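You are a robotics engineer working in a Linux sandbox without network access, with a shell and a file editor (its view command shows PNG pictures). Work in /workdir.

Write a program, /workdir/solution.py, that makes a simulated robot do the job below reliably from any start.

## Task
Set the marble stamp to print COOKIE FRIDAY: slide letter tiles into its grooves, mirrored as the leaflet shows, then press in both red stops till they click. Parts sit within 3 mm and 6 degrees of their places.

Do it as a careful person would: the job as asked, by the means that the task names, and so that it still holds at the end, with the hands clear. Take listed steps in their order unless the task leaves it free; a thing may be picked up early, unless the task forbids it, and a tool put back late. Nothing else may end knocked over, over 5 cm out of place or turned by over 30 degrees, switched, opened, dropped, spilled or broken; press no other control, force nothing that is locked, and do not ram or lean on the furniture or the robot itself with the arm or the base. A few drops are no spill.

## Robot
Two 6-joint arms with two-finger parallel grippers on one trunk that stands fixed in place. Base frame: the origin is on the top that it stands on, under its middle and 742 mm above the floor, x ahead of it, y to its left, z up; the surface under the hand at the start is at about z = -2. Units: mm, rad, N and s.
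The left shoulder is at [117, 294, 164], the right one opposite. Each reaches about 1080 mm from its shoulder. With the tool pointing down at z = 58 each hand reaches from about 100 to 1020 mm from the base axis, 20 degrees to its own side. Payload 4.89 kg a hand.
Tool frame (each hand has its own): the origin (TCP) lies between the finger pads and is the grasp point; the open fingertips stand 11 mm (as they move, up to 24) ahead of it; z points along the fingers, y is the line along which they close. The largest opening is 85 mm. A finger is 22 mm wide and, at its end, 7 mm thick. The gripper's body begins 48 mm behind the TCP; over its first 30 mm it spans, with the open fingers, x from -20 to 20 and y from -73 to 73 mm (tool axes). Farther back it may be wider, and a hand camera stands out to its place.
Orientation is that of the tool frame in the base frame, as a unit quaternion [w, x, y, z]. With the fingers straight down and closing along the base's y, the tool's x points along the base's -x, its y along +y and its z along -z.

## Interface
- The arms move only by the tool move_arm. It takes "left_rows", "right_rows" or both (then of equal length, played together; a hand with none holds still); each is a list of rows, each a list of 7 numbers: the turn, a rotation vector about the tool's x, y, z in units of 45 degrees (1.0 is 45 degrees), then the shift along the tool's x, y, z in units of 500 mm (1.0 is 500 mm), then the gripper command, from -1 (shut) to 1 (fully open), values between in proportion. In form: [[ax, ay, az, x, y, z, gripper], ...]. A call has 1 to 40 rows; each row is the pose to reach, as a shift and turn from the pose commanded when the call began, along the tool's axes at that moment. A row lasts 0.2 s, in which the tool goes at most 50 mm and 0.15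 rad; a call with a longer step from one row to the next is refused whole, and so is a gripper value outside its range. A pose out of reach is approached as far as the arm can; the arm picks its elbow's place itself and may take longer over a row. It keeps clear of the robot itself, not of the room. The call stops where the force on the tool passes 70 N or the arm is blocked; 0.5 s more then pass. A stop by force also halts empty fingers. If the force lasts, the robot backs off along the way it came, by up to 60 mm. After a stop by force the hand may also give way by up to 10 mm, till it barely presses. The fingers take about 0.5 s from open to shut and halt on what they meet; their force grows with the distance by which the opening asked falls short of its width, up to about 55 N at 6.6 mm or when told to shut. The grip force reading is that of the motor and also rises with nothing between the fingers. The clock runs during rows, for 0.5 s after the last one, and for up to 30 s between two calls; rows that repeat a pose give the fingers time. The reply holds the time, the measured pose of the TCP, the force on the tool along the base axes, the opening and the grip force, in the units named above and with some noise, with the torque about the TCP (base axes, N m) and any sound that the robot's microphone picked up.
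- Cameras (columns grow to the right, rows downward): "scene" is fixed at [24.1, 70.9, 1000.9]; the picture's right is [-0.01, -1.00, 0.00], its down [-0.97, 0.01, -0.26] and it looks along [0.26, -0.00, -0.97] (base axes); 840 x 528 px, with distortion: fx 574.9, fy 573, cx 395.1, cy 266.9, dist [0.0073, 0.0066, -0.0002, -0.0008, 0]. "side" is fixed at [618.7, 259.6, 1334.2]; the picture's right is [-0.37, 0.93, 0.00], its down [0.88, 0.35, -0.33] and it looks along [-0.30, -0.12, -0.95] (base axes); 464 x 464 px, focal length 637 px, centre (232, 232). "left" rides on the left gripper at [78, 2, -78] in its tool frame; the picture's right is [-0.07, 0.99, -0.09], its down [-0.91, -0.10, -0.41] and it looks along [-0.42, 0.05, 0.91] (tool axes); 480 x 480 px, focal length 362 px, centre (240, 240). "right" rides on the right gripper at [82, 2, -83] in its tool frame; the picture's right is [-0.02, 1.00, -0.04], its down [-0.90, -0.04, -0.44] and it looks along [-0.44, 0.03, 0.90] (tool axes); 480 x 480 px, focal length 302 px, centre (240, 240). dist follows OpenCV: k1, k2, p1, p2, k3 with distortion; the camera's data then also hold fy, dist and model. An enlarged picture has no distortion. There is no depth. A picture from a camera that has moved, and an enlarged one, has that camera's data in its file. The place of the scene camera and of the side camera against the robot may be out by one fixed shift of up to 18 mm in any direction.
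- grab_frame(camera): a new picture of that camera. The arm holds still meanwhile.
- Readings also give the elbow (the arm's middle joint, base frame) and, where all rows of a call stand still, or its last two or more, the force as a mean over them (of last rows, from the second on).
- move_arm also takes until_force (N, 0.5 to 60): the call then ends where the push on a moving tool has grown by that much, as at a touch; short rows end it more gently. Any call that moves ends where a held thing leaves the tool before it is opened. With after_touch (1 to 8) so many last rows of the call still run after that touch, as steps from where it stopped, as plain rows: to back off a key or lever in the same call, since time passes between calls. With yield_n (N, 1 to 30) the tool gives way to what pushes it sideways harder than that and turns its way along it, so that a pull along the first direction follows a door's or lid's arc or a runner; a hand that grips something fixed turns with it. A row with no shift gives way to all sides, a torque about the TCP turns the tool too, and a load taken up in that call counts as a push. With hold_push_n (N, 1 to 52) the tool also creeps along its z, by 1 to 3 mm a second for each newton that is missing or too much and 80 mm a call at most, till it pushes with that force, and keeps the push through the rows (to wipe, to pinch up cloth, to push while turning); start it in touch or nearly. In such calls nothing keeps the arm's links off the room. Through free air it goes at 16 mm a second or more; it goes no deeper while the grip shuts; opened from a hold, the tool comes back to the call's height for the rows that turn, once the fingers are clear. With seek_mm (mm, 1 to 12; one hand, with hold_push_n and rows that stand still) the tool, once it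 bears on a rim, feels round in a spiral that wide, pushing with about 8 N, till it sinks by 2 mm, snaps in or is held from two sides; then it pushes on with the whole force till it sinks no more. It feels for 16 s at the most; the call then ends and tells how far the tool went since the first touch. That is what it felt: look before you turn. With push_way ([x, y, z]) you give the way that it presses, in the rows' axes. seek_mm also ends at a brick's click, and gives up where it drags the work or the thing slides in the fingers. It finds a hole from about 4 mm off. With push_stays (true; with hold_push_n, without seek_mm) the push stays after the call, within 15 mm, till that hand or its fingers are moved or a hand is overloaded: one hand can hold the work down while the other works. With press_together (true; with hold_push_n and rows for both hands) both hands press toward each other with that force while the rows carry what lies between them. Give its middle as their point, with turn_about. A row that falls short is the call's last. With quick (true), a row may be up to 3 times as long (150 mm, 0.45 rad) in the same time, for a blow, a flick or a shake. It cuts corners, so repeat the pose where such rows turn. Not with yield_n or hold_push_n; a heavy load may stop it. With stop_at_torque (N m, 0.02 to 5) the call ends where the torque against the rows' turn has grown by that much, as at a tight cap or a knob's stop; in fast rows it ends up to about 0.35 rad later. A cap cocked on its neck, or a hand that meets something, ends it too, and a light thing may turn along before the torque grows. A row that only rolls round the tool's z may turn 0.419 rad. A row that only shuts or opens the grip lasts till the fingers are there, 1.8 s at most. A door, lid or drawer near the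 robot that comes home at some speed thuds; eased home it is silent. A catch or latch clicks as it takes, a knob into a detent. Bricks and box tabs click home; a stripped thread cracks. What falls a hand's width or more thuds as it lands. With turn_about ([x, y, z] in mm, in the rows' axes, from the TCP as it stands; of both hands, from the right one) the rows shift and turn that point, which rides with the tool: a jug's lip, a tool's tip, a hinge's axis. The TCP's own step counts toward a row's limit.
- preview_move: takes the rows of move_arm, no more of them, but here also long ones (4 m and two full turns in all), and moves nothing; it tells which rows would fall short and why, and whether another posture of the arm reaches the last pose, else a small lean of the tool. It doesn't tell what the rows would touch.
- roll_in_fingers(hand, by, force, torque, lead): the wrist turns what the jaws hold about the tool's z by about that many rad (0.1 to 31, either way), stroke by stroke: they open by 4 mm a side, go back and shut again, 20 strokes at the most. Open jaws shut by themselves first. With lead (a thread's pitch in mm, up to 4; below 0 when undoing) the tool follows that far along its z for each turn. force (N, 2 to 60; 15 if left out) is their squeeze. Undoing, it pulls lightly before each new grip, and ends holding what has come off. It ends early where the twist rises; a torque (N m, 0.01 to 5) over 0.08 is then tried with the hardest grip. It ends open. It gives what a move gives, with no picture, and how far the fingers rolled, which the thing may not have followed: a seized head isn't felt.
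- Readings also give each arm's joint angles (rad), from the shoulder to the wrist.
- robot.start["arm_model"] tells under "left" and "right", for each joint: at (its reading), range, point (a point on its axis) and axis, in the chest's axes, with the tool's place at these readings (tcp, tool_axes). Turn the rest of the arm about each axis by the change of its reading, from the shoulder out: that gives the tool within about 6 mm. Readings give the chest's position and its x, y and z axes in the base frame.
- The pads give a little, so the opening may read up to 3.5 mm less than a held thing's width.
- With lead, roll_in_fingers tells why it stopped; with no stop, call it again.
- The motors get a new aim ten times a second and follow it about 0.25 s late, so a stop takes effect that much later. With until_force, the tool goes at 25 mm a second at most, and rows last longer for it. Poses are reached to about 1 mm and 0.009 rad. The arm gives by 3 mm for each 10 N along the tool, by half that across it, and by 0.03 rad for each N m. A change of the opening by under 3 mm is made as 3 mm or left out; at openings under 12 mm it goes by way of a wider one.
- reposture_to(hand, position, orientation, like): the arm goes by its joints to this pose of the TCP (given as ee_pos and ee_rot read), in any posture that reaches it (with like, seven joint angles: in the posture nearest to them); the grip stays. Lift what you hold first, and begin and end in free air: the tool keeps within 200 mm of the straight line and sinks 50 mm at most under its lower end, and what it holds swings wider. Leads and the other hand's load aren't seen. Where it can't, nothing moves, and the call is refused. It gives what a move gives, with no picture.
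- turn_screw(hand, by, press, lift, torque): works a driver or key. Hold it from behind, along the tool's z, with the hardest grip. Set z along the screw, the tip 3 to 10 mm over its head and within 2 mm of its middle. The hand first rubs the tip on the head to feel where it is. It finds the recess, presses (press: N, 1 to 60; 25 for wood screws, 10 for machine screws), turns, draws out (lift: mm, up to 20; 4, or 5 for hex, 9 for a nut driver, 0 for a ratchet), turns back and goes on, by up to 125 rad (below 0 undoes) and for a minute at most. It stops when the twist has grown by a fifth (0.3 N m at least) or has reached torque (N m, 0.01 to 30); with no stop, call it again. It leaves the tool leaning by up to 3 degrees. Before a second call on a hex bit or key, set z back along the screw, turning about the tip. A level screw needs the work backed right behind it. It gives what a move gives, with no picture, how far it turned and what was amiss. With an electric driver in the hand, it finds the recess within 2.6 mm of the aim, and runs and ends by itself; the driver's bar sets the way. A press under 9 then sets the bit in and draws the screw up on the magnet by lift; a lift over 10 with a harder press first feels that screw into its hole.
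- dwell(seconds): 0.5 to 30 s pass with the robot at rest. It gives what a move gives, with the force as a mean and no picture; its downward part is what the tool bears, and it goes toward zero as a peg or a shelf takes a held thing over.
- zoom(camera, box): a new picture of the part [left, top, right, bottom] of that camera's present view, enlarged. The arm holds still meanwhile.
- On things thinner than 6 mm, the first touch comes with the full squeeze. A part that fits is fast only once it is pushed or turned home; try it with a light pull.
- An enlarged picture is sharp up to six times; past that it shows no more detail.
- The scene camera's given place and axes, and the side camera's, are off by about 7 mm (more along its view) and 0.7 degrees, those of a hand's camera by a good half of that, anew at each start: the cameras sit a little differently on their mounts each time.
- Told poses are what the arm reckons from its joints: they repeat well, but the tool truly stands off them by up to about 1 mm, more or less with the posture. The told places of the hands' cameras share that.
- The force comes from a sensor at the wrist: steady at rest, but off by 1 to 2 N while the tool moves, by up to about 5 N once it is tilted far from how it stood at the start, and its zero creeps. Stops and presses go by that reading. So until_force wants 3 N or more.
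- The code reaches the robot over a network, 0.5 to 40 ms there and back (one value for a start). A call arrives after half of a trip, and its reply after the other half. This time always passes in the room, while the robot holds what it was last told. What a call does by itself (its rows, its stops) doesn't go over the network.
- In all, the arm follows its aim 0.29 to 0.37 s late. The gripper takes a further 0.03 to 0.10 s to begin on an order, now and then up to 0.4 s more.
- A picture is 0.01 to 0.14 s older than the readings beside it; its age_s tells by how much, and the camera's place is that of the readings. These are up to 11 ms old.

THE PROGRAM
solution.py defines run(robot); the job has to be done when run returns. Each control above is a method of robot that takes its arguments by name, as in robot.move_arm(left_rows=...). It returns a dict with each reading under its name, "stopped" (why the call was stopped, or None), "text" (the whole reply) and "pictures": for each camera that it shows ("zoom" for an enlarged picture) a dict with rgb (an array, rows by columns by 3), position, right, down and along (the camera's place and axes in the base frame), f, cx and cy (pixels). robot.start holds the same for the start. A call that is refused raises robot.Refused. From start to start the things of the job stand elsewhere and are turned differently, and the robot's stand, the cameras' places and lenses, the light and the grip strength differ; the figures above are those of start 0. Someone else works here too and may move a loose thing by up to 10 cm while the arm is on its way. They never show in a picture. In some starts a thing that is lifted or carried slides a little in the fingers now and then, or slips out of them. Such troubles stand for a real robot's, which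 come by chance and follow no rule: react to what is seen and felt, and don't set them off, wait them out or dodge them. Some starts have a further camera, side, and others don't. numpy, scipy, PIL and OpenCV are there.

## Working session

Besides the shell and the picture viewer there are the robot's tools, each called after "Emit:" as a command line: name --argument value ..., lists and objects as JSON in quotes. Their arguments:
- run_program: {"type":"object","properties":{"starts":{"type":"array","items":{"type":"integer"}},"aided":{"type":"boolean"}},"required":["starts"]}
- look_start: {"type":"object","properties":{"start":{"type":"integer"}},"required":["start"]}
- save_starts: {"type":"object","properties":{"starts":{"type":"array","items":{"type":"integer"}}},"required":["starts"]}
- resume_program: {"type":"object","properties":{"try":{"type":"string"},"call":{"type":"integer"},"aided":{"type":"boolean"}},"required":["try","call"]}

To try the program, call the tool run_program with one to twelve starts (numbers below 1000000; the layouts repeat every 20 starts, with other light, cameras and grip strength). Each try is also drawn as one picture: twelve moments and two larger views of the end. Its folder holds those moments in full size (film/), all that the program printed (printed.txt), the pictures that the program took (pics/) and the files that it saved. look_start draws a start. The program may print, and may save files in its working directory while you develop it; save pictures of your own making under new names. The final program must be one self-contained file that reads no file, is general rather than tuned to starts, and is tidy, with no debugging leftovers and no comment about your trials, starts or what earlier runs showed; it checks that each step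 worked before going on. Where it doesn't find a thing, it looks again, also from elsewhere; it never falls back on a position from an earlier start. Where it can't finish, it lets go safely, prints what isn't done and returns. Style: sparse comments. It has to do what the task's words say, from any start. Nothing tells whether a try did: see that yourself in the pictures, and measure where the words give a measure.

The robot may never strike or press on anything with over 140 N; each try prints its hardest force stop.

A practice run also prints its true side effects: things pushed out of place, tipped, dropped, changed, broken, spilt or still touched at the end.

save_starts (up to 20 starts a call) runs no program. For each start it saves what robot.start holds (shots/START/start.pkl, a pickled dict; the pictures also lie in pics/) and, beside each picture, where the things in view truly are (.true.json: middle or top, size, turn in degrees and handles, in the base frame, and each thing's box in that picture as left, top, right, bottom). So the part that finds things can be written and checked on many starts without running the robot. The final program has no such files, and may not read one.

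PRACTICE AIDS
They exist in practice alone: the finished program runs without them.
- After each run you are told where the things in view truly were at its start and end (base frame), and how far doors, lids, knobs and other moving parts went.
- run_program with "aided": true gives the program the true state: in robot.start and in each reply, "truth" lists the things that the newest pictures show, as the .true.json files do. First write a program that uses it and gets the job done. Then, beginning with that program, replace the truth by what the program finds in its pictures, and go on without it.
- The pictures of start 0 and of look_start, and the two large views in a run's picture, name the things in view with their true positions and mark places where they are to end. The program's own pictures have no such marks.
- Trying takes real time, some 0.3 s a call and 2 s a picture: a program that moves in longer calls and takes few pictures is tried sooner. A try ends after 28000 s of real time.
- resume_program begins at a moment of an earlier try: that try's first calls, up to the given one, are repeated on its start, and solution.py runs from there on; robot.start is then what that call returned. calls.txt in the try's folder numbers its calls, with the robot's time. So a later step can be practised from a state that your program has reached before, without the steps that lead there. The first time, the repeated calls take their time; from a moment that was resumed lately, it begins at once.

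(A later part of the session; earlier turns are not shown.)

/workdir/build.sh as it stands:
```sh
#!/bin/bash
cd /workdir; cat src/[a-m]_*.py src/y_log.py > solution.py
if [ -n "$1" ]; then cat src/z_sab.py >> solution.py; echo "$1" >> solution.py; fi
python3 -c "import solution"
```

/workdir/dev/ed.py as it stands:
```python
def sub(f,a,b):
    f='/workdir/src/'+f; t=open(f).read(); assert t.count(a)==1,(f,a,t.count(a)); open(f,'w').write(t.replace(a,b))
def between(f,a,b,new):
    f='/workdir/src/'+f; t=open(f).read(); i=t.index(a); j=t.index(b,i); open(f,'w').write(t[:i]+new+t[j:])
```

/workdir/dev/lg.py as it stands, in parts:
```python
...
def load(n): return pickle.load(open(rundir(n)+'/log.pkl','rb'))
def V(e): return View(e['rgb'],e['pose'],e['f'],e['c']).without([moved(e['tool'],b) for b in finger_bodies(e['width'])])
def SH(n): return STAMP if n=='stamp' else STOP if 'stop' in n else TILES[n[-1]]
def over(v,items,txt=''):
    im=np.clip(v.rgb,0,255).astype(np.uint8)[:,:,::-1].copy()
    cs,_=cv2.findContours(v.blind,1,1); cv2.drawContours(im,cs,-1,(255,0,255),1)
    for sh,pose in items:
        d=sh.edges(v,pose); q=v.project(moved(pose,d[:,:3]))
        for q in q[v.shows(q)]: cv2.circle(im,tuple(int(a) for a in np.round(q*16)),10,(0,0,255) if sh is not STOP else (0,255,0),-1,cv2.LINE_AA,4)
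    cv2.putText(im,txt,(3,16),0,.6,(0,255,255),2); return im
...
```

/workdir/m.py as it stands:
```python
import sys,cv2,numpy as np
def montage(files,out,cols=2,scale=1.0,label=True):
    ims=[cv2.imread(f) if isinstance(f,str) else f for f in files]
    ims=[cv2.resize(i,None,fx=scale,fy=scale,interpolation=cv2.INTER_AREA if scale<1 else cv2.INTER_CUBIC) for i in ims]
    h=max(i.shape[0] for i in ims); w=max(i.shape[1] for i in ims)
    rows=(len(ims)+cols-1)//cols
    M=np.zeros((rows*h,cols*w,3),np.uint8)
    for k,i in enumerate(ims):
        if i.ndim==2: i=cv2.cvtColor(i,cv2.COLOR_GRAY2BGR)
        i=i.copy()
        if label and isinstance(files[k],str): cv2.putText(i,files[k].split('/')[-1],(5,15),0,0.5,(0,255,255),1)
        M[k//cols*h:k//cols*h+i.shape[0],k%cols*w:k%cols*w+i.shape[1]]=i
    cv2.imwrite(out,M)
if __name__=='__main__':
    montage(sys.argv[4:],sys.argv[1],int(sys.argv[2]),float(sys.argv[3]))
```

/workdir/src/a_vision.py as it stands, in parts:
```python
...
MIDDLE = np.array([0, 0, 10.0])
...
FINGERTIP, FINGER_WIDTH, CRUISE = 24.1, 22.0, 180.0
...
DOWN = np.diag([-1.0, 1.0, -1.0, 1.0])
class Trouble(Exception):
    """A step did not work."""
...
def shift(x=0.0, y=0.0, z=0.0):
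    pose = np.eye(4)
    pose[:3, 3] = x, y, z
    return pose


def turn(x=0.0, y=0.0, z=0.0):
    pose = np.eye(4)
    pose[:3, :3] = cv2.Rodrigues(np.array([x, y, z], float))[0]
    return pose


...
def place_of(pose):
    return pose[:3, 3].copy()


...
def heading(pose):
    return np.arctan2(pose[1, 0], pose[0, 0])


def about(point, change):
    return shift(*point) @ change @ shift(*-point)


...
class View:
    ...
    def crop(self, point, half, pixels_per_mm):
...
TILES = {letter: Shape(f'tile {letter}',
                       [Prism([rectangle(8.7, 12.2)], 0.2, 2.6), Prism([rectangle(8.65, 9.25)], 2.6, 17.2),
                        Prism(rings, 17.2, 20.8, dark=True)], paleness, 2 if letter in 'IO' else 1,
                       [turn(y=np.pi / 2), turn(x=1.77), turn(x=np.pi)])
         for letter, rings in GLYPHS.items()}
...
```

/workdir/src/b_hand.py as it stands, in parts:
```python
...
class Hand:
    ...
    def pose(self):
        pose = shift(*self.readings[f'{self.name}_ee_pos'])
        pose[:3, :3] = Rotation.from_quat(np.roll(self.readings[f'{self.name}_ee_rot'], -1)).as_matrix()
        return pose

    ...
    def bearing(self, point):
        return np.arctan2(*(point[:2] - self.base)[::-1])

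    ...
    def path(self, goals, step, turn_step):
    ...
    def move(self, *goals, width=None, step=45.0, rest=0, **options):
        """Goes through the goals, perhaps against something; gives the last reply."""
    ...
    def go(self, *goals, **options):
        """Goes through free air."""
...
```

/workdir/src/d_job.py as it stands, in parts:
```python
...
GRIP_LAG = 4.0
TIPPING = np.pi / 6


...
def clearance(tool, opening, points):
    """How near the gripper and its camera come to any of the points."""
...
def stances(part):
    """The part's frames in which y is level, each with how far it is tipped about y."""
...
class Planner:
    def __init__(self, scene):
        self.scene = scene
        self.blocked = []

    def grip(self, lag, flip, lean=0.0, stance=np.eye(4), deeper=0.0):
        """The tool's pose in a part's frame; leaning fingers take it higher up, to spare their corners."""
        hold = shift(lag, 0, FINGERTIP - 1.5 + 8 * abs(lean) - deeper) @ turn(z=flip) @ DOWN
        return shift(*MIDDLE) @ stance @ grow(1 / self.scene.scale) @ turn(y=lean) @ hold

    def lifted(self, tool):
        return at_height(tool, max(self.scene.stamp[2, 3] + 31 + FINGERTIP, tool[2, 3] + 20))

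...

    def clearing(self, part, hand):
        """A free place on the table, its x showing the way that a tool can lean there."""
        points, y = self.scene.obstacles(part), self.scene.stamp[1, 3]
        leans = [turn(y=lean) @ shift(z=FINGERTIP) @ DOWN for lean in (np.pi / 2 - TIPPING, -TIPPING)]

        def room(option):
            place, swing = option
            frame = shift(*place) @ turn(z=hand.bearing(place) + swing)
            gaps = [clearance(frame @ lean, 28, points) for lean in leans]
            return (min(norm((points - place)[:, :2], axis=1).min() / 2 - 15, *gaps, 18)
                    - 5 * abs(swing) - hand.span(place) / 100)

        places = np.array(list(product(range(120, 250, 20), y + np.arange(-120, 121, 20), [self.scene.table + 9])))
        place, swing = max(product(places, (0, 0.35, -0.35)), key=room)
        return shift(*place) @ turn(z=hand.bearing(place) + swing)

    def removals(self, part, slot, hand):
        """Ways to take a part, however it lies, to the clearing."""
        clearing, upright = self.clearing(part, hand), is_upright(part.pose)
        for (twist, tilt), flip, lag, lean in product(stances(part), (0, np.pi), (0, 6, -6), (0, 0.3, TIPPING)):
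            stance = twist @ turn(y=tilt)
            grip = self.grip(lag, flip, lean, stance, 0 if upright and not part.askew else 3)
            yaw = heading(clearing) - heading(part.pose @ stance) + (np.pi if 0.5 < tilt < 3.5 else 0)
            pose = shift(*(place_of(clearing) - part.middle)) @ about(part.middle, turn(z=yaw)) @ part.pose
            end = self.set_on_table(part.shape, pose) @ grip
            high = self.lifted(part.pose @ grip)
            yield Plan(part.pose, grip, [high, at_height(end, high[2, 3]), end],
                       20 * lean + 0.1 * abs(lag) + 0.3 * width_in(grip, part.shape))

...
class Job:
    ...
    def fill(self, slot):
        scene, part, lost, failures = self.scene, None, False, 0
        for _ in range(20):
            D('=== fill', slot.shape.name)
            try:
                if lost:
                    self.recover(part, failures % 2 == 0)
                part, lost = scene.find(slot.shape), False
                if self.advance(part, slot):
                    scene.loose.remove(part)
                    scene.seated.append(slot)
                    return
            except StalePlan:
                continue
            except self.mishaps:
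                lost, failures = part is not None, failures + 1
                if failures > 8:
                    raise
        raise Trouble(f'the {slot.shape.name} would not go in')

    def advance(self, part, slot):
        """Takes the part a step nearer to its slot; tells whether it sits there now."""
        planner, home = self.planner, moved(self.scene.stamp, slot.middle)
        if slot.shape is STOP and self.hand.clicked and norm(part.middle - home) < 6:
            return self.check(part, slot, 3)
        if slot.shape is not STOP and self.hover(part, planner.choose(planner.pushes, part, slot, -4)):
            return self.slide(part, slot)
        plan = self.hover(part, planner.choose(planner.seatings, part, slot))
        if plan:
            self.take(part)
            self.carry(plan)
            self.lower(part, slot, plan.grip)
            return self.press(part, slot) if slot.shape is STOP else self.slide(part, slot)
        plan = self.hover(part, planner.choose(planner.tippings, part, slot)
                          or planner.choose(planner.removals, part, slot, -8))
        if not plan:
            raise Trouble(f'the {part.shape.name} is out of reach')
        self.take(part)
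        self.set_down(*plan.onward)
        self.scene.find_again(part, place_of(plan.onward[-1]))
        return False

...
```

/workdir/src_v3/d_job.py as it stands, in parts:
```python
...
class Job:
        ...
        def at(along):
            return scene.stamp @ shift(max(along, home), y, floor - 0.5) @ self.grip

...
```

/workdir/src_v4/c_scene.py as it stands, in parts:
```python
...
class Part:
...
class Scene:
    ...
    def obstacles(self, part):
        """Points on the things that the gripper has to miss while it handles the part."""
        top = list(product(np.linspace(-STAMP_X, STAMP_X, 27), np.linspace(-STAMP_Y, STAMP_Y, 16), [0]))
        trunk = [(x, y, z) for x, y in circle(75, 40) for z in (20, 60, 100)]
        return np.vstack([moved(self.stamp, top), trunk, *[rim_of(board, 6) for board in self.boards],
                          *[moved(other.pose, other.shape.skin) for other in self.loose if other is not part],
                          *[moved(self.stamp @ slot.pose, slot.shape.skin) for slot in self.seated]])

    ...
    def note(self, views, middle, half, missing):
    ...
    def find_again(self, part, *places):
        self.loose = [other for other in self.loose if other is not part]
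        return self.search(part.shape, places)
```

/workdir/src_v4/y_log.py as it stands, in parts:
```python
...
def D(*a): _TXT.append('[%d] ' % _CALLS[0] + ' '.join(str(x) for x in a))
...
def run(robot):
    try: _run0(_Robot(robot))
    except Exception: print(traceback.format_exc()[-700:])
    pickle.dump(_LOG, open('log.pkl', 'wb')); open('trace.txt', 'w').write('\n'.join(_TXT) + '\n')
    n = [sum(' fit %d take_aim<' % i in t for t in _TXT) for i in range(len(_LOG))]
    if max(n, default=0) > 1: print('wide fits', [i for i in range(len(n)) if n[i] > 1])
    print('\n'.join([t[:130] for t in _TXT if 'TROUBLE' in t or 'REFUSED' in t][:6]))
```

Emit:
run_program --starts '[108]' --aided true

```text
start 108: the program ran to its end; ended at 17 s after 280 calls; force stops 0; side effects: none; picture: runs/023_start108/film.png
truly, at the start (base frame, mm): letter e tile middle [345.0, -330.0, 20.0], turned -126.0 degrees; letter i tile middle [270.0, -283.0, 20.0], turned -98.0 degrees; letter k tile middle [248.0, -353.0, 20.0], turned -150.0 degrees; letter o tile middle [266.0, 264.0, 20.0], turned 112.0 degrees; letter o tile middle [286.0, -215.0, 20.0], turned -167.0 degrees; letter c tile middle [311.0, 247.0, 20.0], turned 43.0 degrees; letter y tile middle [340.0, -227.0, 20.0], turned 147.0 degrees; letter a tile middle [273.0, 179.0, 20.0], turned -143.0 degrees; letter d tile middle [319.0, 327.0, 20.0], turned 62.0 degrees; letter i tile middle [228.0, 172.0, 20.0], turned -19.0 degrees; letter r tile middle [305.0, -324.0, 20.0], turned -31.0 degrees; letter f tile middle [254.0, 305.0, 20.0], turned -166.0 degrees; red stop middle [202.0, 239.0, 17.0], turned 100.0 degrees; red stop middle [226.0, -296.0, 17.0], turned -166.0 degrees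; cookie stamp leaflet middle [561.0, 25.0, 129.0], turned -84.0 degrees; bud vase middle [497.0, 633.0, 65.0], turned -65.0 degrees
truly, at the end (base frame, mm): letter e tile middle [345.0, -330.0, 20.0], turned -126.0 degrees; letter i tile middle [270.0, -283.0, 20.0], turned -98.0 degrees; letter k tile middle [248.0, -353.0, 20.0], turned -150.0 degrees; letter o tile middle [266.0, 264.0, 20.0], turned 112.0 degrees; letter o tile middle [286.0, -215.0, 20.0], turned -167.0 degrees; letter c tile middle [311.0, 247.0, 20.0], turned 43.0 degrees; letter y tile middle [340.0, -227.0, 20.0], turned 147.0 degrees; letter a tile middle [273.0, 179.0, 20.0], turned -143.0 degrees; letter d tile middle [319.0, 327.0, 20.0], turned 62.0 degrees; letter i tile middle [228.0, 172.0, 20.0], turned -19.0 degrees; letter r tile middle [305.0, -324.0, 20.0], turned -31.0 degrees; letter f tile middle [254.0, 305.0, 20.0], turned -166.0 degrees; red stop middle [202.0, 239.0, 17.0], turned 100.0 degrees; red stop middle [226.0, -296.0, 17.0], turned -166.0 degrees; marble cookie stamp middle [325.0, 12.0, 15.0], turned -68.0 degrees; letter t tile middle [328.0, 195.0, 20.0], turned -83.0 degrees
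 280 aaa ### ### #b# bb# bbb bbc bbc bcc 
 235 ddd aaa ### ### ##b #bb bbb bbb bbb 
 190 ddd add #a# e## e## e## ebb fbb gbb 
 145 edd edd faa f## f## bh# bf# bfb bgb 
 100 eid fed bej bfk cfd cfa cff cbf cbb 
 280 aaa ### ### ### ### ### ### lll lll 
 235 ddd aaa ### ### ### ### ### #l# lll 
 190 ddd add #a# ### ### ### ### e## gll 
 145 ddd ddd aaa ### ### e## e## e## ggl 
 100 iid iid iij imk ejd eea ee# ee# ggn 
{(0, "the arm would meet the robot's body"): 'a', (-8, 'the arm would meet the other arm'): 'b', (-9, 'the arm would meet the other arm'): 'c', (-1, "the arm would meet the robot's body"): 'd', (-6, 'the arm would meet the other arm'): 'e', (-7, 'the arm would meet the other arm'): 'f', (-8, "the arm would meet the robot's body"): 'g', (-5, 'the arm would meet the other arm'): 'h', (-6, "the arm would meet the robot's body"): 'i', (-3, "the arm would meet the robot's body"): 'j', (-2, "the arm would meet the robot's body"): 'k', (-8, 'joint 3 at its end (1 is at the shoulder)'): 'l', (-5, "the arm would meet the robot's body"): 'm', (-8, 'the arm is stretched'): 'n'}
```

```bash
cd /workdir && cat > dev/e1.py <<'E'
from ed import sub, between
f='d_job.py'
between(f,'    def clearing(self','    def removals(','''    def clearing(self, part):
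        """A free place on the table where a hand can tip the part; its x shows the way that the tool leans."""
        points = self.scene.obstacles(part)
        leans = [turn(y=lean) @ shift(z=FINGERTIP) @ turn(z=np.pi) @ DOWN for lean in (np.pi / 2 - TIPPING, -TIPPING)]
        rated = []
        for hand, x, span, swing in product(self.scene.hands, range(150, 260, 20), TIPPING_SPANS, (0, 0.35, -0.35)):
            y = hand.base[1] - hand.side * np.sqrt(span ** 2 - (x - hand.base[0]) ** 2)
            place = np.array([x, y, self.scene.table + 9])
            frame = shift(*place) @ turn(z=hand.bearing(place) + swing)
            gaps = [clearance(frame @ lean, 28, points) for lean in leans]
            room = min(norm((points - place)[:, :2], axis=1).min() / 2 - 10, *gaps, 16)
            visits = sum(norm((place - old)[:2]) < 25 for old in self.visited)
            rated.append((room - 5 * abs(swing) - span / 50 - 5 * visits, frame))
        D('clearing', *(lambda r: ('%.1f' % (r[0] + 8.6), place_of(r[1]).round(), np.degrees(heading(r[1])).round()))(max(rated, key=lambda item: item[0])))
        return max(rated, key=lambda item: item[0])[1]

''')
sub(f,"TIPPING = np.pi / 6\n","TIPPING, TIPPING_SPANS = np.pi / 6, (430, 455, 480, 505)\n")
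sub(f,"self.clearing(part, hand), is_upright","self.clearing(part), is_upright")
sub(f,"        self.blocked = []\n","        self.blocked, self.visited = [], []\n")
sub(f,"""        self.scene.find_again(part, place_of(plan.onward[-1]))
""","""        planner.visited.append(place_of(plan.onward[-1]))
        self.scene.find_again(part, planner.visited[-1])
""")
sub(f,"""        scene, part, lost, failures = self.scene, None, False, 0
""","""        scene, part, lost, failures = self.scene, None, False, 0
        self.planner = Planner(scene)
""")
E
python3 dev/e1.py; cp src/z_sab.py dev/old_sab.py; cat > src/z_sab.py <<'E'

# dev only: lets parts fall on purpose, to practise the recovery
_carry0, _fill0 = Job.carry, Job.fill
_SAB = {}; _RNG = np.random.default_rng()
def _carry(self, plan):
    if not _SAB.pop('now', None): return _carry0(self, plan)
    h = self.hand
    poses = h.path([self.planner.lifted(h.aim), *plan.onward[1:-1]], 25, 0.145)
    k = int(_RNG.integers(1, len(poses) + 1))
    h.go(*poses[:k])
    h.move(*poses[k:k + 2], width=25)
    h.move(width=8, rest=2)
    raise Trouble('sabotage %d/%d at %s' % (k, len(poses), place_of(h.pose).round()))
def _fill(self, slot):
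    k = self.slots.index(slot)
    _SAB['now'] = k in DROP
    n0 = len(_TXT)
    try: _fill0(self, slot)
    except self.mishaps as e:
        print('FAILED', k, _TXT[n0][:6], e); raise
    finally:
        T = _TXT[n0:]
        print(_TXT[n0].split()[0] + slot.shape.name[-1] + ':' + ''.join(t.split()[2][0] if t.split()[1] == 'plan' else '' if t.split()[1] != 'TROUBLE' else '*' if 'sabotage' in t else '(%s)' % t.split()[2].split('<')[0] for t in T), end=' ')
Job.carry, Job.fill = _carry, _fill
E
sed -i "s/if 'TROUBLE' in t or 'REFUSED' in t\]\[:6\]/if ('TROUBLE' in t or 'REFUSED' in t) and 'sabotage' not in t][:6]/" src/y_log.py
python3 - <<'E'
import sys; sys.path[:0]=['dev']
from lg import *
# does the tipping grip carry the camera on top (flip = pi)?
class Sc: scale=1.0
P=Planner(Sc()); part=Part(TILES['E'],about(MIDDLE,turn(y=np.pi/2)))
for twist,tilt in stances(part):
    if 1<tilt<3.5:
        t=part.pose@P.grip(2,np.pi,TIPPING,twist@turn(y=tilt-np.pi/2)); print(t.round(2))
print((turn(y=np.pi/2-TIPPING)@shift(z=FINGERTIP)@DOWN).round(2))
E
```

```text
[[-0.5   0.   -0.87 22.2 ]
 [ 0.    1.   -0.    0.  ]
 [ 0.87 -0.   -0.5  25.13]
 [ 0.    0.    0.    1.  ]]
[[-0.5   0.   -0.87 20.87]
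 [ 0.    1.    0.    0.  ]
 [ 0.87  0.   -0.5  12.05]
 [ 0.    0.    0.    1.  ]]
```

```bash
cd /workdir && cat > dev/e1.py <<'E'
from ed import sub, between
sub('d_job.py',"shift(z=FINGERTIP) @ turn(z=np.pi) @ DOWN for lean","shift(z=FINGERTIP) @ DOWN for lean")
E
python3 dev/e1.py && ./build.sh "DROP=range(14)" && echo built
```

```text
built
```

Emit:
run_program --starts '[108,109,103,110]' --aided true

```text
start 108: the program ran to its end; ended at 608 s after 411 calls; force stops 0; side effects: none; picture: runs/024_start108/film.png
truly, at the start (base frame, mm): letter e tile middle [345.0, -330.0, 20.0], turned -126.0 degrees; letter i tile middle [270.0, -283.0, 20.0], turned -98.0 degrees; letter k tile middle [248.0, -353.0, 20.0], turned -150.0 degrees; letter o tile middle [266.0, 264.0, 20.0], turned 112.0 degrees; letter o tile middle [286.0, -215.0, 20.0], turned -167.0 degrees; letter c tile middle [311.0, 247.0, 20.0], turned 43.0 degrees; letter y tile middle [340.0, -227.0, 20.0], turned 147.0 degrees; letter a tile middle [273.0, 179.0, 20.0], turned -143.0 degrees; letter d tile middle [319.0, 327.0, 20.0], turned 62.0 degrees; letter i tile middle [228.0, 172.0, 20.0], turned -19.0 degrees; letter r tile middle [305.0, -324.0, 20.0], turned -31.0 degrees; letter f tile middle [254.0, 305.0, 20.0], turned -166.0 degrees; red stop middle [202.0, 239.0, 17.0], turned 100.0 degrees; red stop middle [226.0, -296.0, 17.0], turned -166.0 degrees; cookie stamp leaflet middle [561.0, 25.0, 129.0], turned -84.0 degrees; tumbler middle [484.0, -297.0, 41.0], turned 84.0 degrees
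truly, at the end (base frame, mm): letter e tile middle [321.0, 84.0, 39.0], turned -68.0 degrees; letter i tile middle [270.0, -283.0, 20.0], turned -98.0 degrees; letter k tile middle [247.0, -358.0, 20.0], turned -149.0 degrees; letter o tile middle [266.0, 264.0, 20.0], turned 112.0 degrees; letter o tile middle [286.0, -215.0, 20.0], turned -167.0 degrees; letter c tile middle [311.0, 247.0, 20.0], turned 43.0 degrees; letter y tile middle [188.0, -59.0, 6.0], turned -164.0 degrees; letter a tile middle [273.0, 179.0, 20.0], turned -143.0 degrees; letter d tile middle [319.0, 327.0, 20.0], turned 62.0 degrees; letter i tile middle [327.0, 67.0, 39.0], turned 112.0 degrees; letter r tile middle [305.0, -324.0, 20.0], turned -31.0 degrees; letter f tile middle [254.0, 305.0, 20.0], turned -166.0 degrees; red stop middle [202.0, 239.0, 17.0], turned 100.0 degrees; red stop middle [226.0, -296.0, 17.0], turned -166.0 degrees; tumbler middle [484.0, -297.0, 41.0], turned 84.0 degrees
[61]E:s*s [111]I:s*rs FAILED 2 [181]  the right hand did not get there (None)
[181]K:s*rrrr(close)r(close)t(confirm)(let_go)(let_go)(let_go)(let_go)(let_go) Stopped: the right hand did not get there (None)
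Not done: tile K, tile O, tile O, tile C, tile Y, tile A, tile D, tile I, tile R, tile F, red stop, red stop
[274] TROUBLE close<take the right hand closed on nothing
[357] TROUBLE close<take the left hand closed on nothing
[395] TROUBLE confirm<hover the tile K is not where it was
[397] TROUBLE let_go<recover the right hand did not get there (None)
[399] TROUBLE let_go<recover the right hand did not get there (None)
[401] TROUBLE let_go<recover the right hand did not get there (None)

start 109: the program ran to its end; ended at 537 s after 407 calls; force stops 0; side effects: none; picture: runs/024_start109/film.png
truly, at the start (base frame, mm): letter e tile middle [254.0, 204.0, 17.0], turned -120.0 degrees; letter i tile middle [212.0, 315.0, 17.0], turned 4.0 degrees; letter k tile middle [229.0, 275.0, 17.0], turned -62.0 degrees; letter o tile middle [216.0, -280.0, 17.0], turned 25.0 degrees; letter o tile middle [262.0, -246.0, 17.0], turned -11.0 degrees; letter c tile middle [257.0, -168.0, 17.0], turned -62.0 degrees; letter y tile middle [289.0, -200.0, 17.0], turned -138.0 degrees; letter a tile middle [288.0, -278.0, 17.0], turned 179.0 degrees; letter d tile middle [295.0, 311.0, 17.0], turned 26.0 degrees; letter i tile middle [276.0, 272.0, 17.0], turned 113.0 degrees; letter r tile middle [200.0, 198.0, 17.0], turned -95.0 degrees; letter f tile middle [256.0, -313.0, 17.0], turned -53.0 degrees; red stop middle [183.0, 256.0, 14.0], turned -26.0 degrees; red stop middle [197.0, -239.0, 14.0], turned 152.0 degrees; cookie stamp leaflet middle [519.0, 48.0, 125.0], turned -95.0 degrees; bud vase middle [558.0, 549.0, 75.0], turned -133.0 degrees
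truly, at the end (base frame, mm): letter e tile middle [281.0, 115.0, 34.0], turned -77.0 degrees; letter i tile middle [212.0, 315.0, 17.0], turned 4.0 degrees; letter k tile middle [288.0, 82.0, 34.0], turned -77.0 degrees; letter o tile middle [216.0, -280.0, 17.0], turned 25.0 degrees; letter o tile middle [149.0, 22.0, 4.0], turned -82.0 degrees; letter c tile middle [257.0, -168.0, 17.0], turned -62.0 degrees; letter y tile middle [289.0, -200.0, 17.0], turned -138.0 degrees; letter a tile middle [288.0, -278.0, 17.0], turned 179.0 degrees; letter d tile middle [295.0, 311.0, 17.0], turned 26.0 degrees; letter i tile middle [284.0, 98.0, 34.0], turned 103.0 degrees; letter r tile middle [200.0, 198.0, 17.0], turned -95.0 degrees; letter f tile middle [256.0, -313.0, 17.0], turned -53.0 degrees; red stop middle [183.0, 256.0, 14.0], turned -26.0 degrees; red stop middle [197.0, -239.0, 14.0], turned 152.0 degrees; first letter board middle [237.0, 264.0, 0.0], turned -82.0 degrees; letter t tile middle [299.0, 218.0, 17.0], turned -82.0 degrees
[61]E:s*rts [146]I:s*p [181]K:s*s FAILED 3 [244]  the left hand did not get there (None)
[244]O:s*rtt(park)(park)(park)(park)(park)(park)(park)(park) Stopped: the left hand did not get there (None)
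While drawing back: the left hand did not get there (None)
Not done: tile O, tile O, tile C, tile Y, tile A, tile D, tile I, tile R, tile F, red stop, red stop
wide fits [46]
[357] TROUBLE park<make_way the left hand did not get there (None)
[364] TROUBLE park<make_way the left hand did not get there (None)
[371] TROUBLE park<make_way the left hand did not get there (None)
[378] TROUBLE park<make_way the left hand did not get there (None)
[385] TROUBLE park<make_way the left hand did not get there (None)
[392] TROUBLE park<make_way the left hand did not get there (None)

start 103: the program ran to its end; ended at 2340 s after 1569 calls; force stops 1, the hardest at 201 N; side effects: none; picture: runs/024_start103/film.png
truly, at the start (base frame, mm): letter e tile middle [257.0, 231.0, 20.0], turned 120.0 degrees; letter i tile middle [221.0, -295.0, 20.0], turned -127.0 degrees; letter k tile middle [101.0, -271.0, 20.0], turned -24.0 degrees; letter o tile middle [334.0, 279.0, 20.0], turned -50.0 degrees; letter o tile middle [155.0, -286.0, 20.0], turned 57.0 degrees; letter c tile middle [220.0, -160.0, 20.0], turned 29.0 degrees; letter y tile middle [246.0, -200.0, 20.0], turned 164.0 degrees; letter a tile middle [310.0, 213.0, 20.0], turned 138.0 degrees; letter d tile middle [344.0, 359.0, 20.0], turned -112.0 degrees; letter i tile middle [297.0, 305.0, 20.0], turned 87.0 degrees; letter r tile middle [166.0, -240.0, 20.0], turned 4.0 degrees; letter f tile middle [281.0, 365.0, 20.0], turned 156.0 degrees; red stop middle [235.0, 278.0, 17.0], turned -81.0 degrees; red stop middle [136.0, -205.0, 17.0], turned -154.0 degrees; bud vase middle [575.0, 533.0, 65.0], turned -135.0 degrees; cookie stamp leaflet middle [505.0, -64.0, 130.0], turned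 -96.0 degrees
truly, at the end (base frame, mm): letter e tile middle [276.0, 125.0, 38.0], turned -64.0 degrees; letter i tile middle [260.0, 58.0, 38.0], turned -64.0 degrees; letter k tile middle [291.0, 93.0, 38.0], turned -64.0 degrees; letter o tile middle [299.0, 77.0, 38.0], turned 116.0 degrees; letter o tile middle [307.0, 61.0, 38.0], turned 116.0 degrees; letter c tile middle [315.0, 45.0, 38.0], turned -64.0 degrees; letter y tile middle [236.0, 106.0, 38.0], turned -64.0 degrees; letter a tile middle [244.0, 90.0, 38.0], turned -64.0 degrees; letter d tile middle [252.0, 74.0, 38.0], turned -64.0 degrees; letter i tile middle [284.0, 109.0, 38.0], turned -64.0 degrees; letter r tile middle [268.0, 42.0, 38.0], turned -64.0 degrees; letter f tile middle [276.0, 26.0, 38.0], turned -64.0 degrees; red stop middle [323.0, 28.0, 35.0], turned -169.0 degrees; red stop middle [283.0, 9.0, 35.0], turned -106.0 degrees
[62]E:s*s [110]I:s*rrrrrtts [315]K:s*p [372]O:s*rr(advance)rr(confirm)rs [536]O:s*rrts [691]C:s*s [738]Y:s*rrts [878]A:s*rrts [1012]D:s*rrts [1151]I:s*s [1198]R:s*s [1275]F:s*s [1357]p:s*ss(press)rss [1474]p:s*s Done: all tiles are set and both stops have clicked.
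wide fits [87]
[403] TROUBLE advance<fill the tile O is out of reach
[455] TROUBLE confirm<hover the tile O is not where it was
[1422] TROUBLE press<advance the right hand was stopped (stopped in row 4 (right hand): the force on the tool passed its limit at

start 110: the program ran to its end; ended at 529 s after 383 calls; force stops 1, the hardest at 153 N; side effects: none; picture: runs/024_start110/film.png
truly, at the start (base frame, mm): letter e tile middle [300.0, 237.0, 24.0], turned 99.0 degrees; letter i tile middle [322.0, 154.0, 24.0], turned -155.0 degrees; letter k tile middle [298.0, 308.0, 24.0], turned 101.0 degrees; letter o tile middle [370.0, 249.0, 24.0], turned 9.0 degrees; letter o tile middle [349.0, -381.0, 24.0], turned -137.0 degrees; letter c tile middle [412.0, -394.0, 24.0], turned -7.0 degrees; letter y tile middle [421.0, -283.0, 24.0], turned 73.0 degrees; letter a tile middle [350.0, -297.0, 24.0], turned 149.0 degrees; letter d tile middle [382.0, 293.0, 24.0], turned 85.0 degrees; letter i tile middle [253.0, 181.0, 24.0], turned -78.0 degrees; letter r tile middle [282.0, -364.0, 24.0], turned 42.0 degrees; letter f tile middle [374.0, -260.0, 24.0], turned -161.0 degrees; red stop middle [254.0, 224.0, 21.0], turned 10.0 degrees; red stop middle [305.0, -296.0, 21.0], turned 9.0 degrees; bud vase middle [741.0, 493.0, 70.0], turned -94.0 degrees; cookie stamp leaflet middle [604.0, 67.0, 125.0], turned -96.0 degrees
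truly, at the end (base frame, mm): letter e tile middle [383.0, -48.0, 46.0], turned -103.0 degrees; letter i tile middle [322.0, 154.0, 24.0], turned -155.0 degrees; letter k tile middle [298.0, 308.0, 24.0], turned 101.0 degrees; letter o tile middle [370.0, 249.0, 24.0], turned 9.0 degrees; letter o tile middle [349.0, -381.0, 24.0], turned -137.0 degrees; letter c tile middle [412.0, -394.0, 24.0], turned -7.0 degrees; letter y tile middle [421.0, -283.0, 24.0], turned 73.0 degrees; letter a tile middle [350.0, -297.0, 24.0], turned 149.0 degrees; letter d tile middle [382.0, 293.0, 24.0], turned 85.0 degrees; letter i tile middle [253.0, 181.0, 24.0], turned -78.0 degrees; letter r tile middle [282.0, -364.0, 24.0], turned 42.0 degrees; letter f tile middle [374.0, -260.0, 24.0], turned -161.0 degrees; red stop middle [254.0, 224.0, 21.0], turned 10.0 degrees; red stop middle [305.0, -296.0, 21.0], turned 9.0 degrees; salt drum middle [356.0, 459.0, 91.0], turned 3.0 degrees
FAILED 0 [61] = the right hand did not get there (stopped in row 15 (right hand): the force on the tool passed its limit at 153 N (the readings are from after the stop); the commanded pose is now the measured one)
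[61]E:s*(advance)r(hover)(let_go)r(hover)(let_go)r(hover)(let_go)r(hover) Stopped: the right hand did not get there (stopped in row 15 (right hand): the force on the tool passed its limit at 153 N (the readings are from after the stop); the commanded pose is now the measured one)
Not done: tile E, tile I, tile K, tile O, tile O, tile C, tile Y, tile A, tile D, tile I, tile R, tile F, red stop, red stop
[151] TROUBLE advance<fill the tile E is out of reach
[237] TROUBLE hover<advance the right hand did not get there (None)
[239] TROUBLE let_go<recover the right hand did not get there (None)
[267] TROUBLE hover<advance the right hand did not get there (None)
[269] TROUBLE let_go<recover the right hand did not get there (None)
[352] TROUBLE hover<advance the right hand did not get there (None)
```

```bash
cd /workdir && cat > tr.sh <<'E'
#!/bin/bash
# tr.sh run start from to [width] [filter-out]
awk -F'[][]' -v a=$3 -v b=$4 '$2>=a && $2<=b' /workdir/runs/$(printf %03d $1)_start$2/trace.txt | grep -vE "${6:-^$}|note.* 0\.[0-3][0-9]|=== fill" | sed -E 's/ M \[[^]]*\]//; s/ t [0-9.]+ / /; s/ +/ /g; s/\[ /[/g; s/ hand would fall short//; s/; another posture.*//; s/; no clear posture.*//; s/the arm would meet//' | cut -c1-${5:-150}
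E
chmod +x tr.sh; ./tr.sh 24 103 1385 1424 170 "park|fold|from_above"; echo; ./tr.sh 24 110 66 383 170 "park|fold|from_above|short|find_stamp|note.*tile [^E]|note.*False" | awk '!s[substr($0,7,40)]++' | head -60
```

```text
[1387] fit 242 track_stamp<find_stamp stamp sup 0.77 d [-0.75 0.43 0. ] [0. 0. 0.2] -> [283.3 54.9 34.2] -64.3
[1392] note [188. 89. 20.] 0.82 red stop [187.1 89. 7.1] 0.0 True
[1394] plan seatings right cost 0.2 [3.9 0. 32.1] True lean 0.00
[1396] mv r hover<advance [190.9 90.1 56.1] e [-0.09 0.58 0.83] [0. -2. -0.] F [0.4, -1.0, 1.1] w 23.0 
[1397] fit 245 confirm<hover red stop sup 0.66 d [1.42 0.06 0.95] [0. 0. 1.5] -> [182.8 87.5 -3.8] 16.7
[1397] exam confirm<hover red stop 0.70 [182.77 87.5 -3.76] yaw 16.66 s 1.0241 lean [0. 0.]
[1397] fit 245 confirm<hover red stop sup 0.96 d [1.14 -0.15 -0.03] [0. 0. -0.3] -> [185.2 88. -0.3] 16.3
[1397] exam confirm<hover red stop 0.68 [185.19 88.03 -0.35] yaw 16.33 s 1.0241 lean [0. 0.]
[1397] stale 4.4
[1398] plan seatings right cost 0.2 [3.9 0. 32.1] True lean 0.00
[1399] mv r hover<advance [189. 89.2 60.5] e [-0.22 0.3 0.09] [-4. 1. 2.] F [0.3, -0.7, 0.1] w 23.0 
[1400] fit 246 confirm<hover red stop sup 0.96 d [0.57 -0.11 -0.09] [0. 0. -0.7] -> [185.2 88. -0.4] 15.6
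[1400] exam confirm<hover red stop 0.70 [185.2 87.98 -0.44] yaw 15.60 s 1.0241 lean [0. 0.]
[1401] mv r take<advance [189.1 89.1 32.4] e [-0.09 0.13 0.6 ] [-5. 3. -3.] F [0.1, -0.6, 0.2] w 23.0 
[1402] mv r close<take [189.1 89.1 32.4] e [-0.12 0.23 0.5 ] [-5. 3. -3.] F [0.2, -0.9, 0.4] w 17.2 
[1403] mv r carry<_carry [321.9 25.2 91.6] e [0.32 0.47 0.62] [-6. 1. -0.] F [-0.3, -1.2, -0.2] w 17.2 
[1404] fit 247 take_aim<lower red stop sup 1.00 d [-0.39 -0.07 0.23] [0. -0. 0.] -> [319.5 28.5 58.4] -64.3
[1405] fit 248 track_stamp<take_aim stamp sup 0.87 d [-0.35 -1.56 0. ] [0. 0. -0.] -> [281.8 54.5 34.2] -64.3
[1406] mv r lower<advance [321.9 21.7 68.9] e [-0.04 -0.56 0.36] [-6. 2. -0.] F [0.2, -0.7, -0.3] w 17.2 
[1407] mv r lower<advance [321.9 21.7 62.7] e [0.05 -0.74 -0.99] [-6. 2. -0.] F [-0.8, -1.6, 4.0] w 17.2 
[1408] mv r lower<advance [320.6 24.5 91.4] e [0.18 -0.16 0.19] [-6. 2. -0.] F [0.3, -0.8, -0.5] w 17.2 
[1409] fit 249 take_aim<lower red stop sup 0.97 d [-0.37 -0.4 0.16] [0. -0. 0.] -> [318.4 28. 58.5] -64.3
[1410] fit 250 track_stamp<take_aim stamp sup 0.85 d [-0.06 0.05 0. ] [0. 0. -0.] -> [281.8 54.6 34.2] -64.3
[1411] mv r lower<advance [322.2 21.9 68.9] e [0.4 -0.03 0.42] [2. 4. -1.] F [0.2, -1.0, 0.3] w 17.2 
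[1412] mv r lower<advance [322.2 21.9 62.8] e [0.27 0.24 -0.92] [2. 4. -1.] F [-0.4, -0.8, 2.5] w 17.2 
[1413] mv r lower<advance [322.2 21.9 62.1] e [0.31 0.15 -1.64] [2. 4. -1.] F [-1.1, -1.8, 5.6] w 17.2 
[1414] mv r release<lower [322.2 21.9 62.1] e [0.36 0.28 -1.64] [2. 4. -1.] F [0.0, -1.0, 0.1] w 25.0 
[1415] mv r press<advance [321.7 22.1 80.6] e [0.39 0.37 -0.09] [4. 2. -1.] F [0.5, -0.5, 0.0] w 25.0 
[1416] mv r press<advance [321.6 22. 80.6] e [0.33 0.31 0.03] [1. 3. -1.] F [0.2, -0.6, 0.0] w 0.0 
[1417] mv r press<advance [321.7 22.1 69.6] e [0.64 -0.84 -5.99] [5. 4. -1.] F [-0.7, -2.4, 14.9] w 0.0 
[1418] mv r press<advance [321.5 21.8 67.1] e [-0.04 -1.65 -8.59] [7. 3. -1.] F [-0.6, -3.6, 22.4] w 0.0 
[1419] mv r press<advance [321.4 21.4 64.6] e [-0.22 -1.87 -10.99] [9. -1. -1.] F [-0.6, -2.8, 27.2] w 0.0 
[1420] mv r press<advance [321.3 21.1 62.1] e [-0.47 -2.57 -13.39] [12. -0. -1.] F [-0.5, -3.1, 31.6] w 0.0 
[1421] mv r press<advance [321.2 20.7 59.6] e [-0.41 -3.32 -15.69] [13. -1. -1.] F [0.8, -2.9, 38.2] w 0.0 
[1422] mv r press<advance [321.3 20.3 57.1] e [0.47 -2.02 -13.09] [10. 1. -1.] F [1.2, -2.3, 18.2] w 0.0 stopped in row 4 (right hand): the force on the tool passed its l
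[1422] TROUBLE press<advance the right hand was stopped (stopped in row 4 (right hand): the force on the tool passed its limit at 201 N (the readings are from after the s
[1423] mv r let_go<recover [323.3 20.8 70.2] e [-0. -0.23 -0.8 ] [-4. -2. 3.] F [-0.4, -1.2, -0.3] w 0.0 
[1424] mv r let_go<recover [322.9 20.7 110.2] e [-0.36 0.18 -0.4 ] [-4. -2. 3.] F [0.2, -1.2, 0.1] w 0.0 

[66] mv l close<take [300.1 238. 46.5] e [0.24 -0.37 0.11] [0. 0. 0.] F [0.3, -0.3, 0.7] w 19.3 
[67] mv l _carry<advance [381.6 -48.9 83.5] e [-0.06 -0.05 -0.36] [1. -2. -1.] F [0.2, -0.3, -0.1] w 19.3 
[68] mv l _carry<advance [381.6 -48.9 83.6] e [-0.02 0.06 -0.3 ] [1. -1. -1.] F [-0.1, -0.2, 0.0] w 25.2 
[69] TROUBLE _carry<advance sabotage 33/33 at [382. -49. 84.]
[70] mv l let_go<recover [381.6 -48.9 83.6] e [-0.02 0.06 -0.3 ] [1. -1. -1.] F [-0.2, -0.2, 0.3] w 8.4 
[71] mv l let_go<recover [381.6 -48.9 123.6] e [-0.28 0.31 0.5 ] [1. -1. -1.] F [0.0, -0.3, -0.5] w 8.4 
[89] note [253. 224. 23.] 0.98 red stop [253.5 223.3 22.4] 0.0 True
[95] note [303. -297. 23.] 0.98 red stop [303.5 -296.6 23. ] 0.0 True
[106] note [391. -50. 23.] 0.60 tile E [393. -51.9 20.4] 90.0 True
[118] note [505. -110. 23.] 0.56 tile E [499.4 -114.1 16.5] 101.0 True
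[124] note [254. 224. 23.] 0.95 red stop [253.5 223. 23.6] 0.0 True
[135] note [304. -296. 23.] 0.99 red stop [303.8 -296.1 21.9] 0.0 True
[140] note [303. -295. 23.] 0.98 red stop [303.9 -296.5 25.6] 0.0 True
[151] clearing 16.0 [170. 4. 7.] -75.0
[151] TROUBLE advance<fill the tile E is out of reach
[152] mv l let_go<recover [466.1 429.7 349.9] e [0.18 -0.23 -0.16] [-0. -1. -1.] F [0.4, -0.3, 0.7] w 85.1 
[153] mv l let_go<recover [475.1 428.8 388.9] e [-0.26 0.12 0.4 ] [-0. -3. -1.] F [0.1, 0.1, -0.2] w 85.1 
[173] note [303. -297. 23.] 0.98 red stop [303.7 -296.5 24.7] 0.0 True
[179] note [253. 224. 23.] 0.98 red stop [253.5 223.5 22.7] 0.0 True
[189] note [391. -49. 23.] 0.59 tile E [393.1 -52.1 21.4] 90.0 True
[201] note [506. -111. 23.] 0.61 tile E [500.8 -112.6 17.1] 180.0 True
[218] note [304. -297. 23.] 0.98 red stop [303.9 -296.2 21.8] 0.0 True
[223] note [303. -296. 23.] 0.98 red stop [303.6 -296.3 24.4] 0.0 True
[236] plan removals right cost 7.6 [-0. 0. -8.8] False lean 0.00
[237] mv r hover<advance [500.8 -112.6 64.7] e [2.1 -1.72 -11.67] [-38. -3. -4.] F [-16.4, 1.2, 31.2] w 38.9 
[237] TROUBLE hover<advance the right hand did not get there (None)
[238] mv r let_go<recover [498.6 -111. 76.4] e [-0.12 0.06 0.4 ] [-0. -0. -0.] F [-15.9, 1.1, 29.9] w 39.2 
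[239] mv r let_go<recover [497.1 -111.3 116.4] e [-2.24 2.88 12. ] [37. 2. 3.] F [0.9, -0.6, -0.2] w 39.2 
[239] TROUBLE let_go<recover the right hand did not get there (None)
[240] mv r let_go<recover [500.9 -112.6 104.5] e [-0.44 0.09 -0.2 ] [0. -0. -0.] F [1.1, -0.3, -0.7] w 39.2 
[241] mv r let_go<recover [500.8 -112.6 144.5] e [-0.45 -0.05 -0.3 ] [-0. -0. 0.] F [0.7, -0.2, -0.7] w 39.2 
[253] note [512. -111. 23.] 0.50 tile E [506.5 -112. 3.1] 180.0 True
[266] plan removals right cost 5.4 [0. 0. -8.8] False lean 0.00
[267] mv r hover<advance [506.5 -112. 50.7] e [1.28 3.11 -8.5 ] [-22. -6. -8.] F [-6.9, 6.2, 21.4] w 34.4 
[268] mv r let_go<recover [505.2 -108.9 59.2] e [0. 0. 0.] [-2. -0. -2.] F [-6.9, 6.1, 21.4] w 34.4 
[269] mv r let_go<recover [505. -109.8 99.2] e [-0.81 -2.43 8.44] [16. 6. 6.] F [1.1, 0.2, -1.0] w 31.9 
[270] mv r let_go<recover [505.9 -112. 90.7] e [-0. 0. -0.3] [-0. 2. 2.] F [1.2, 0.2, -1.1] w 31.9 
[271] mv r let_go<recover [505.9 -112.2 130.7] e [-0.3 0.23 0. ] [-0. -0. 2.] F [0.4, 0.0, -0.6] w 31.9 
[288] note [303. -297. 23.] 0.97 red stop [303.7 -296.6 24.1] 0.0 True
[304] note [391. -49. 23.] 0.58 tile E [392.9 -51.9 19.1] 90.0 True
[316] note [508. -111. 23.] 0.58 tile E [501.3 -114.1 20.1] 180.0 True
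[322] note [253. 223. 23.] 0.98 red stop [253.6 223. 22.7] 0.0 True
[333] note [304. -296. 23.] 0.98 red stop [303.7 -296.4 23.1] 0.0 True
[352] mv r hover<advance [501.3 -114.1 67.7] e [1.98 -1.64 -8.42] [-29. 2. -5.] F [-12.9, 3.6, 24.1] w 40.0 
[353] mv r let_go<recover [499.2 -112.6 76.1] e [-0.1 -0.03 -0. ] [-0. -0. 0.] F [-12.8, 3.4, 23.7] w 40.0 
[354] mv r let_go<recover [498.1 -113. 116.1] e [-2.02 2.82 8.76] [27. -1. 3.] F [0.0, -0.2, -0.5] w 40.0 
[355] mv r let_go<recover [501.6 -114.1 107.4] e [0.03 -0.1 -0.3 ] [1. 2. 0.] F [0.5, 0.1, -0.3] w 40.0 
[356] mv r let_go<recover [501.6 -114.2 147.4] e [0.25 -0.3 -0.2 ] [1. 2. 0.] F [1.0, 1.4, -0.1] w 40.0 
[368] note [514. -112. 23.] 0.48 tile E [507.9 -112.5 2.5] 180.0 True
[382] mv r hover<advance [507.9 -112.5 50.1] e [0.1 0.54 -18.02] [2. 8. -0.] F [0.0, 0.1, 0.7] w 31.9 stopped in row 15 (right hand): the force on the tool passed its lim
```

```bash
cd /workdir && export OMP_NUM_THREADS=1; ./tr.sh 24 110 72 85 170 "park|fold|from_above|short"; grep "^\[8[0-5]\] note" runs/024_start110/trace.txt;  cat > dev/at.py <<'E'
# at.py cols scale  run/start:call[:x,y,z,half] ...   shows the view taken at or just before a call
from lg import *
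ims=[]; C={}
for a in sys.argv[3:]:
    p=a.split(':'); L=C.get(p[0]) or C.setdefault(p[0],load(p[0]))
    i=max(i for i,e in enumerate(L) if e['call']<=int(p[1])); e=L[i]; v=V(e); F=e['fits'][-1:]
    if len(p)>2:
        *q,h=eval(p[2]); v=v.crop(np.array(q,float),h,240/h); F=[]
    ims.append(over(v,[(SH(f['name']),f['pose']) for f in F],'%s:%d #%d %s'%(p[0],e['call'],i,e['who'][:10])))
montage(ims,'v/a.png',int(sys.argv[1]),float(sys.argv[2]))
E
python3 dev/at.py 4 .7 24/110:83:385,-45,40,60 24/110:118 24/103:1409 24/103:1410; grep -h "press<" runs/02[01]*/trace.txt | grep -E "snap|click" | sed -E 's/.* F \[([^]]*)\].*/\1/' | awk -F, '{printf "%s ", $3}'; echo; for f in runs/02[01]*/trace.txt; do grep "press<" $f | sed -E 's/.* F \[([^]]*)\].*/\1/' | awk -F, '{if($3>m)m=$3} END{printf "%s ", m}'; done; grep "^\[1422\]" runs/024_start103/trace.txt | cut -c150-600; ./tr.sh 24 103 1462 1473 170
```

```text
[75] fit 20 track_stamp<find_stamp stamp sup 0.81 d [-0.49 -0.32 0. ] [0. 0. -0.] -> [371.2 5.9 38. ] -103.1
[82] note [388. -47.  23.] 0.00
[82] note [337. -36.  23.] 0.00
 13.7  5.3  13.8  17.1  8.2  3.5  12.8  17.6  18.5  33.2  10.3  4.5  33.3  24.1  4.2  5.2  9.1  10.8  14.3  24.3  10.9  3.7  17.9  25.3  22.2  23.9  34.2  48.4  51.4  39.0 
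 13.7  17.1  8.2  17.6  39.8  10.3  33.3  5.2  10.8  24.3  10.9   25.3  23.9  48.4  51.4  in row 4 (right hand): the force on the tool passed its limit at 201 N (the readings are from after the stop); the commanded pose is now the measured one snap
 are from after the stop); the commanded pose is now the measured one)

[1462] fit 260 track_stamp<take_aim stamp sup 0.88 d [-0.61 -1.63 0. ] [0. 0. -0.1] -> [283.6 56.1 34.2] -64.2
[1463] mv r lower<advance [323.6 23.7 69.1] e [-0.51 0.15 -0.17] [1. 2. -3.] F [0.0, -0.7, 0.8] w 16.4 
[1464] mv r lower<advance [323.6 23.7 63. ] e [-0.69 0.07 -0.72] [1. 2. -3.] F [0.3, -0.8, 0.0] w 16.4 
[1465] mv r lower<advance [323.6 23.7 62.3] e [-0.82 0.11 -0.13] [2. -1. -3.] F [0.0, -0.7, 0.4] w 16.4 
[1466] mv r release<lower [323.6 23.7 62.3] e [-0.82 0.11 -0.03] [2. -1. -3.] F [0.0, -1.1, 0.6] w 23.8 
[1467] mv r press<advance [323.5 23.7 80.6] e [-0.49 0.03 -0.79] [2. -1. -3.] F [-0.2, -0.6, -0.1] w 23.8 
[1468] mv r press<advance [323.5 23.8 80.8] e [-0.39 0.02 -0.63] [1. -1. -2.] F [-0.3, -0.9, 0.0] w 0.0 
[1469] mv r press<advance [323.5 23.7 69.6] e [-0.86 -0.6 -1.69] [3. 1. -3.] F [-0.3, -1.3, 4.6] w 0.0 
[1470] mv r press<advance [323.5 23.6 67.1] e [-1.09 -0.49 -3.99] [4. -0. -3.] F [0.0, -2.4, 9.8] w 0.0 
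[1471] mv r press<advance [323.6 23.4 64.6] e [-0.64 -0.33 -5.59] [5. -3. -3.] F [-1.4, -1.6, 13.9] w 0.0 snap
[1472] mv r press<advance [323.5 23.7 81.6] e [-0.31 0.11 -0.19] [2. -1. -1.] F [0.3, -0.8, -0.4] w 0.0 
[1473] mv r press<advance [323.5 23.7 121.6] e [-0.53 0.12 -0.19] [2. -1. -1.] F [0.1, -0.6, 0.2] w 25.0 
```

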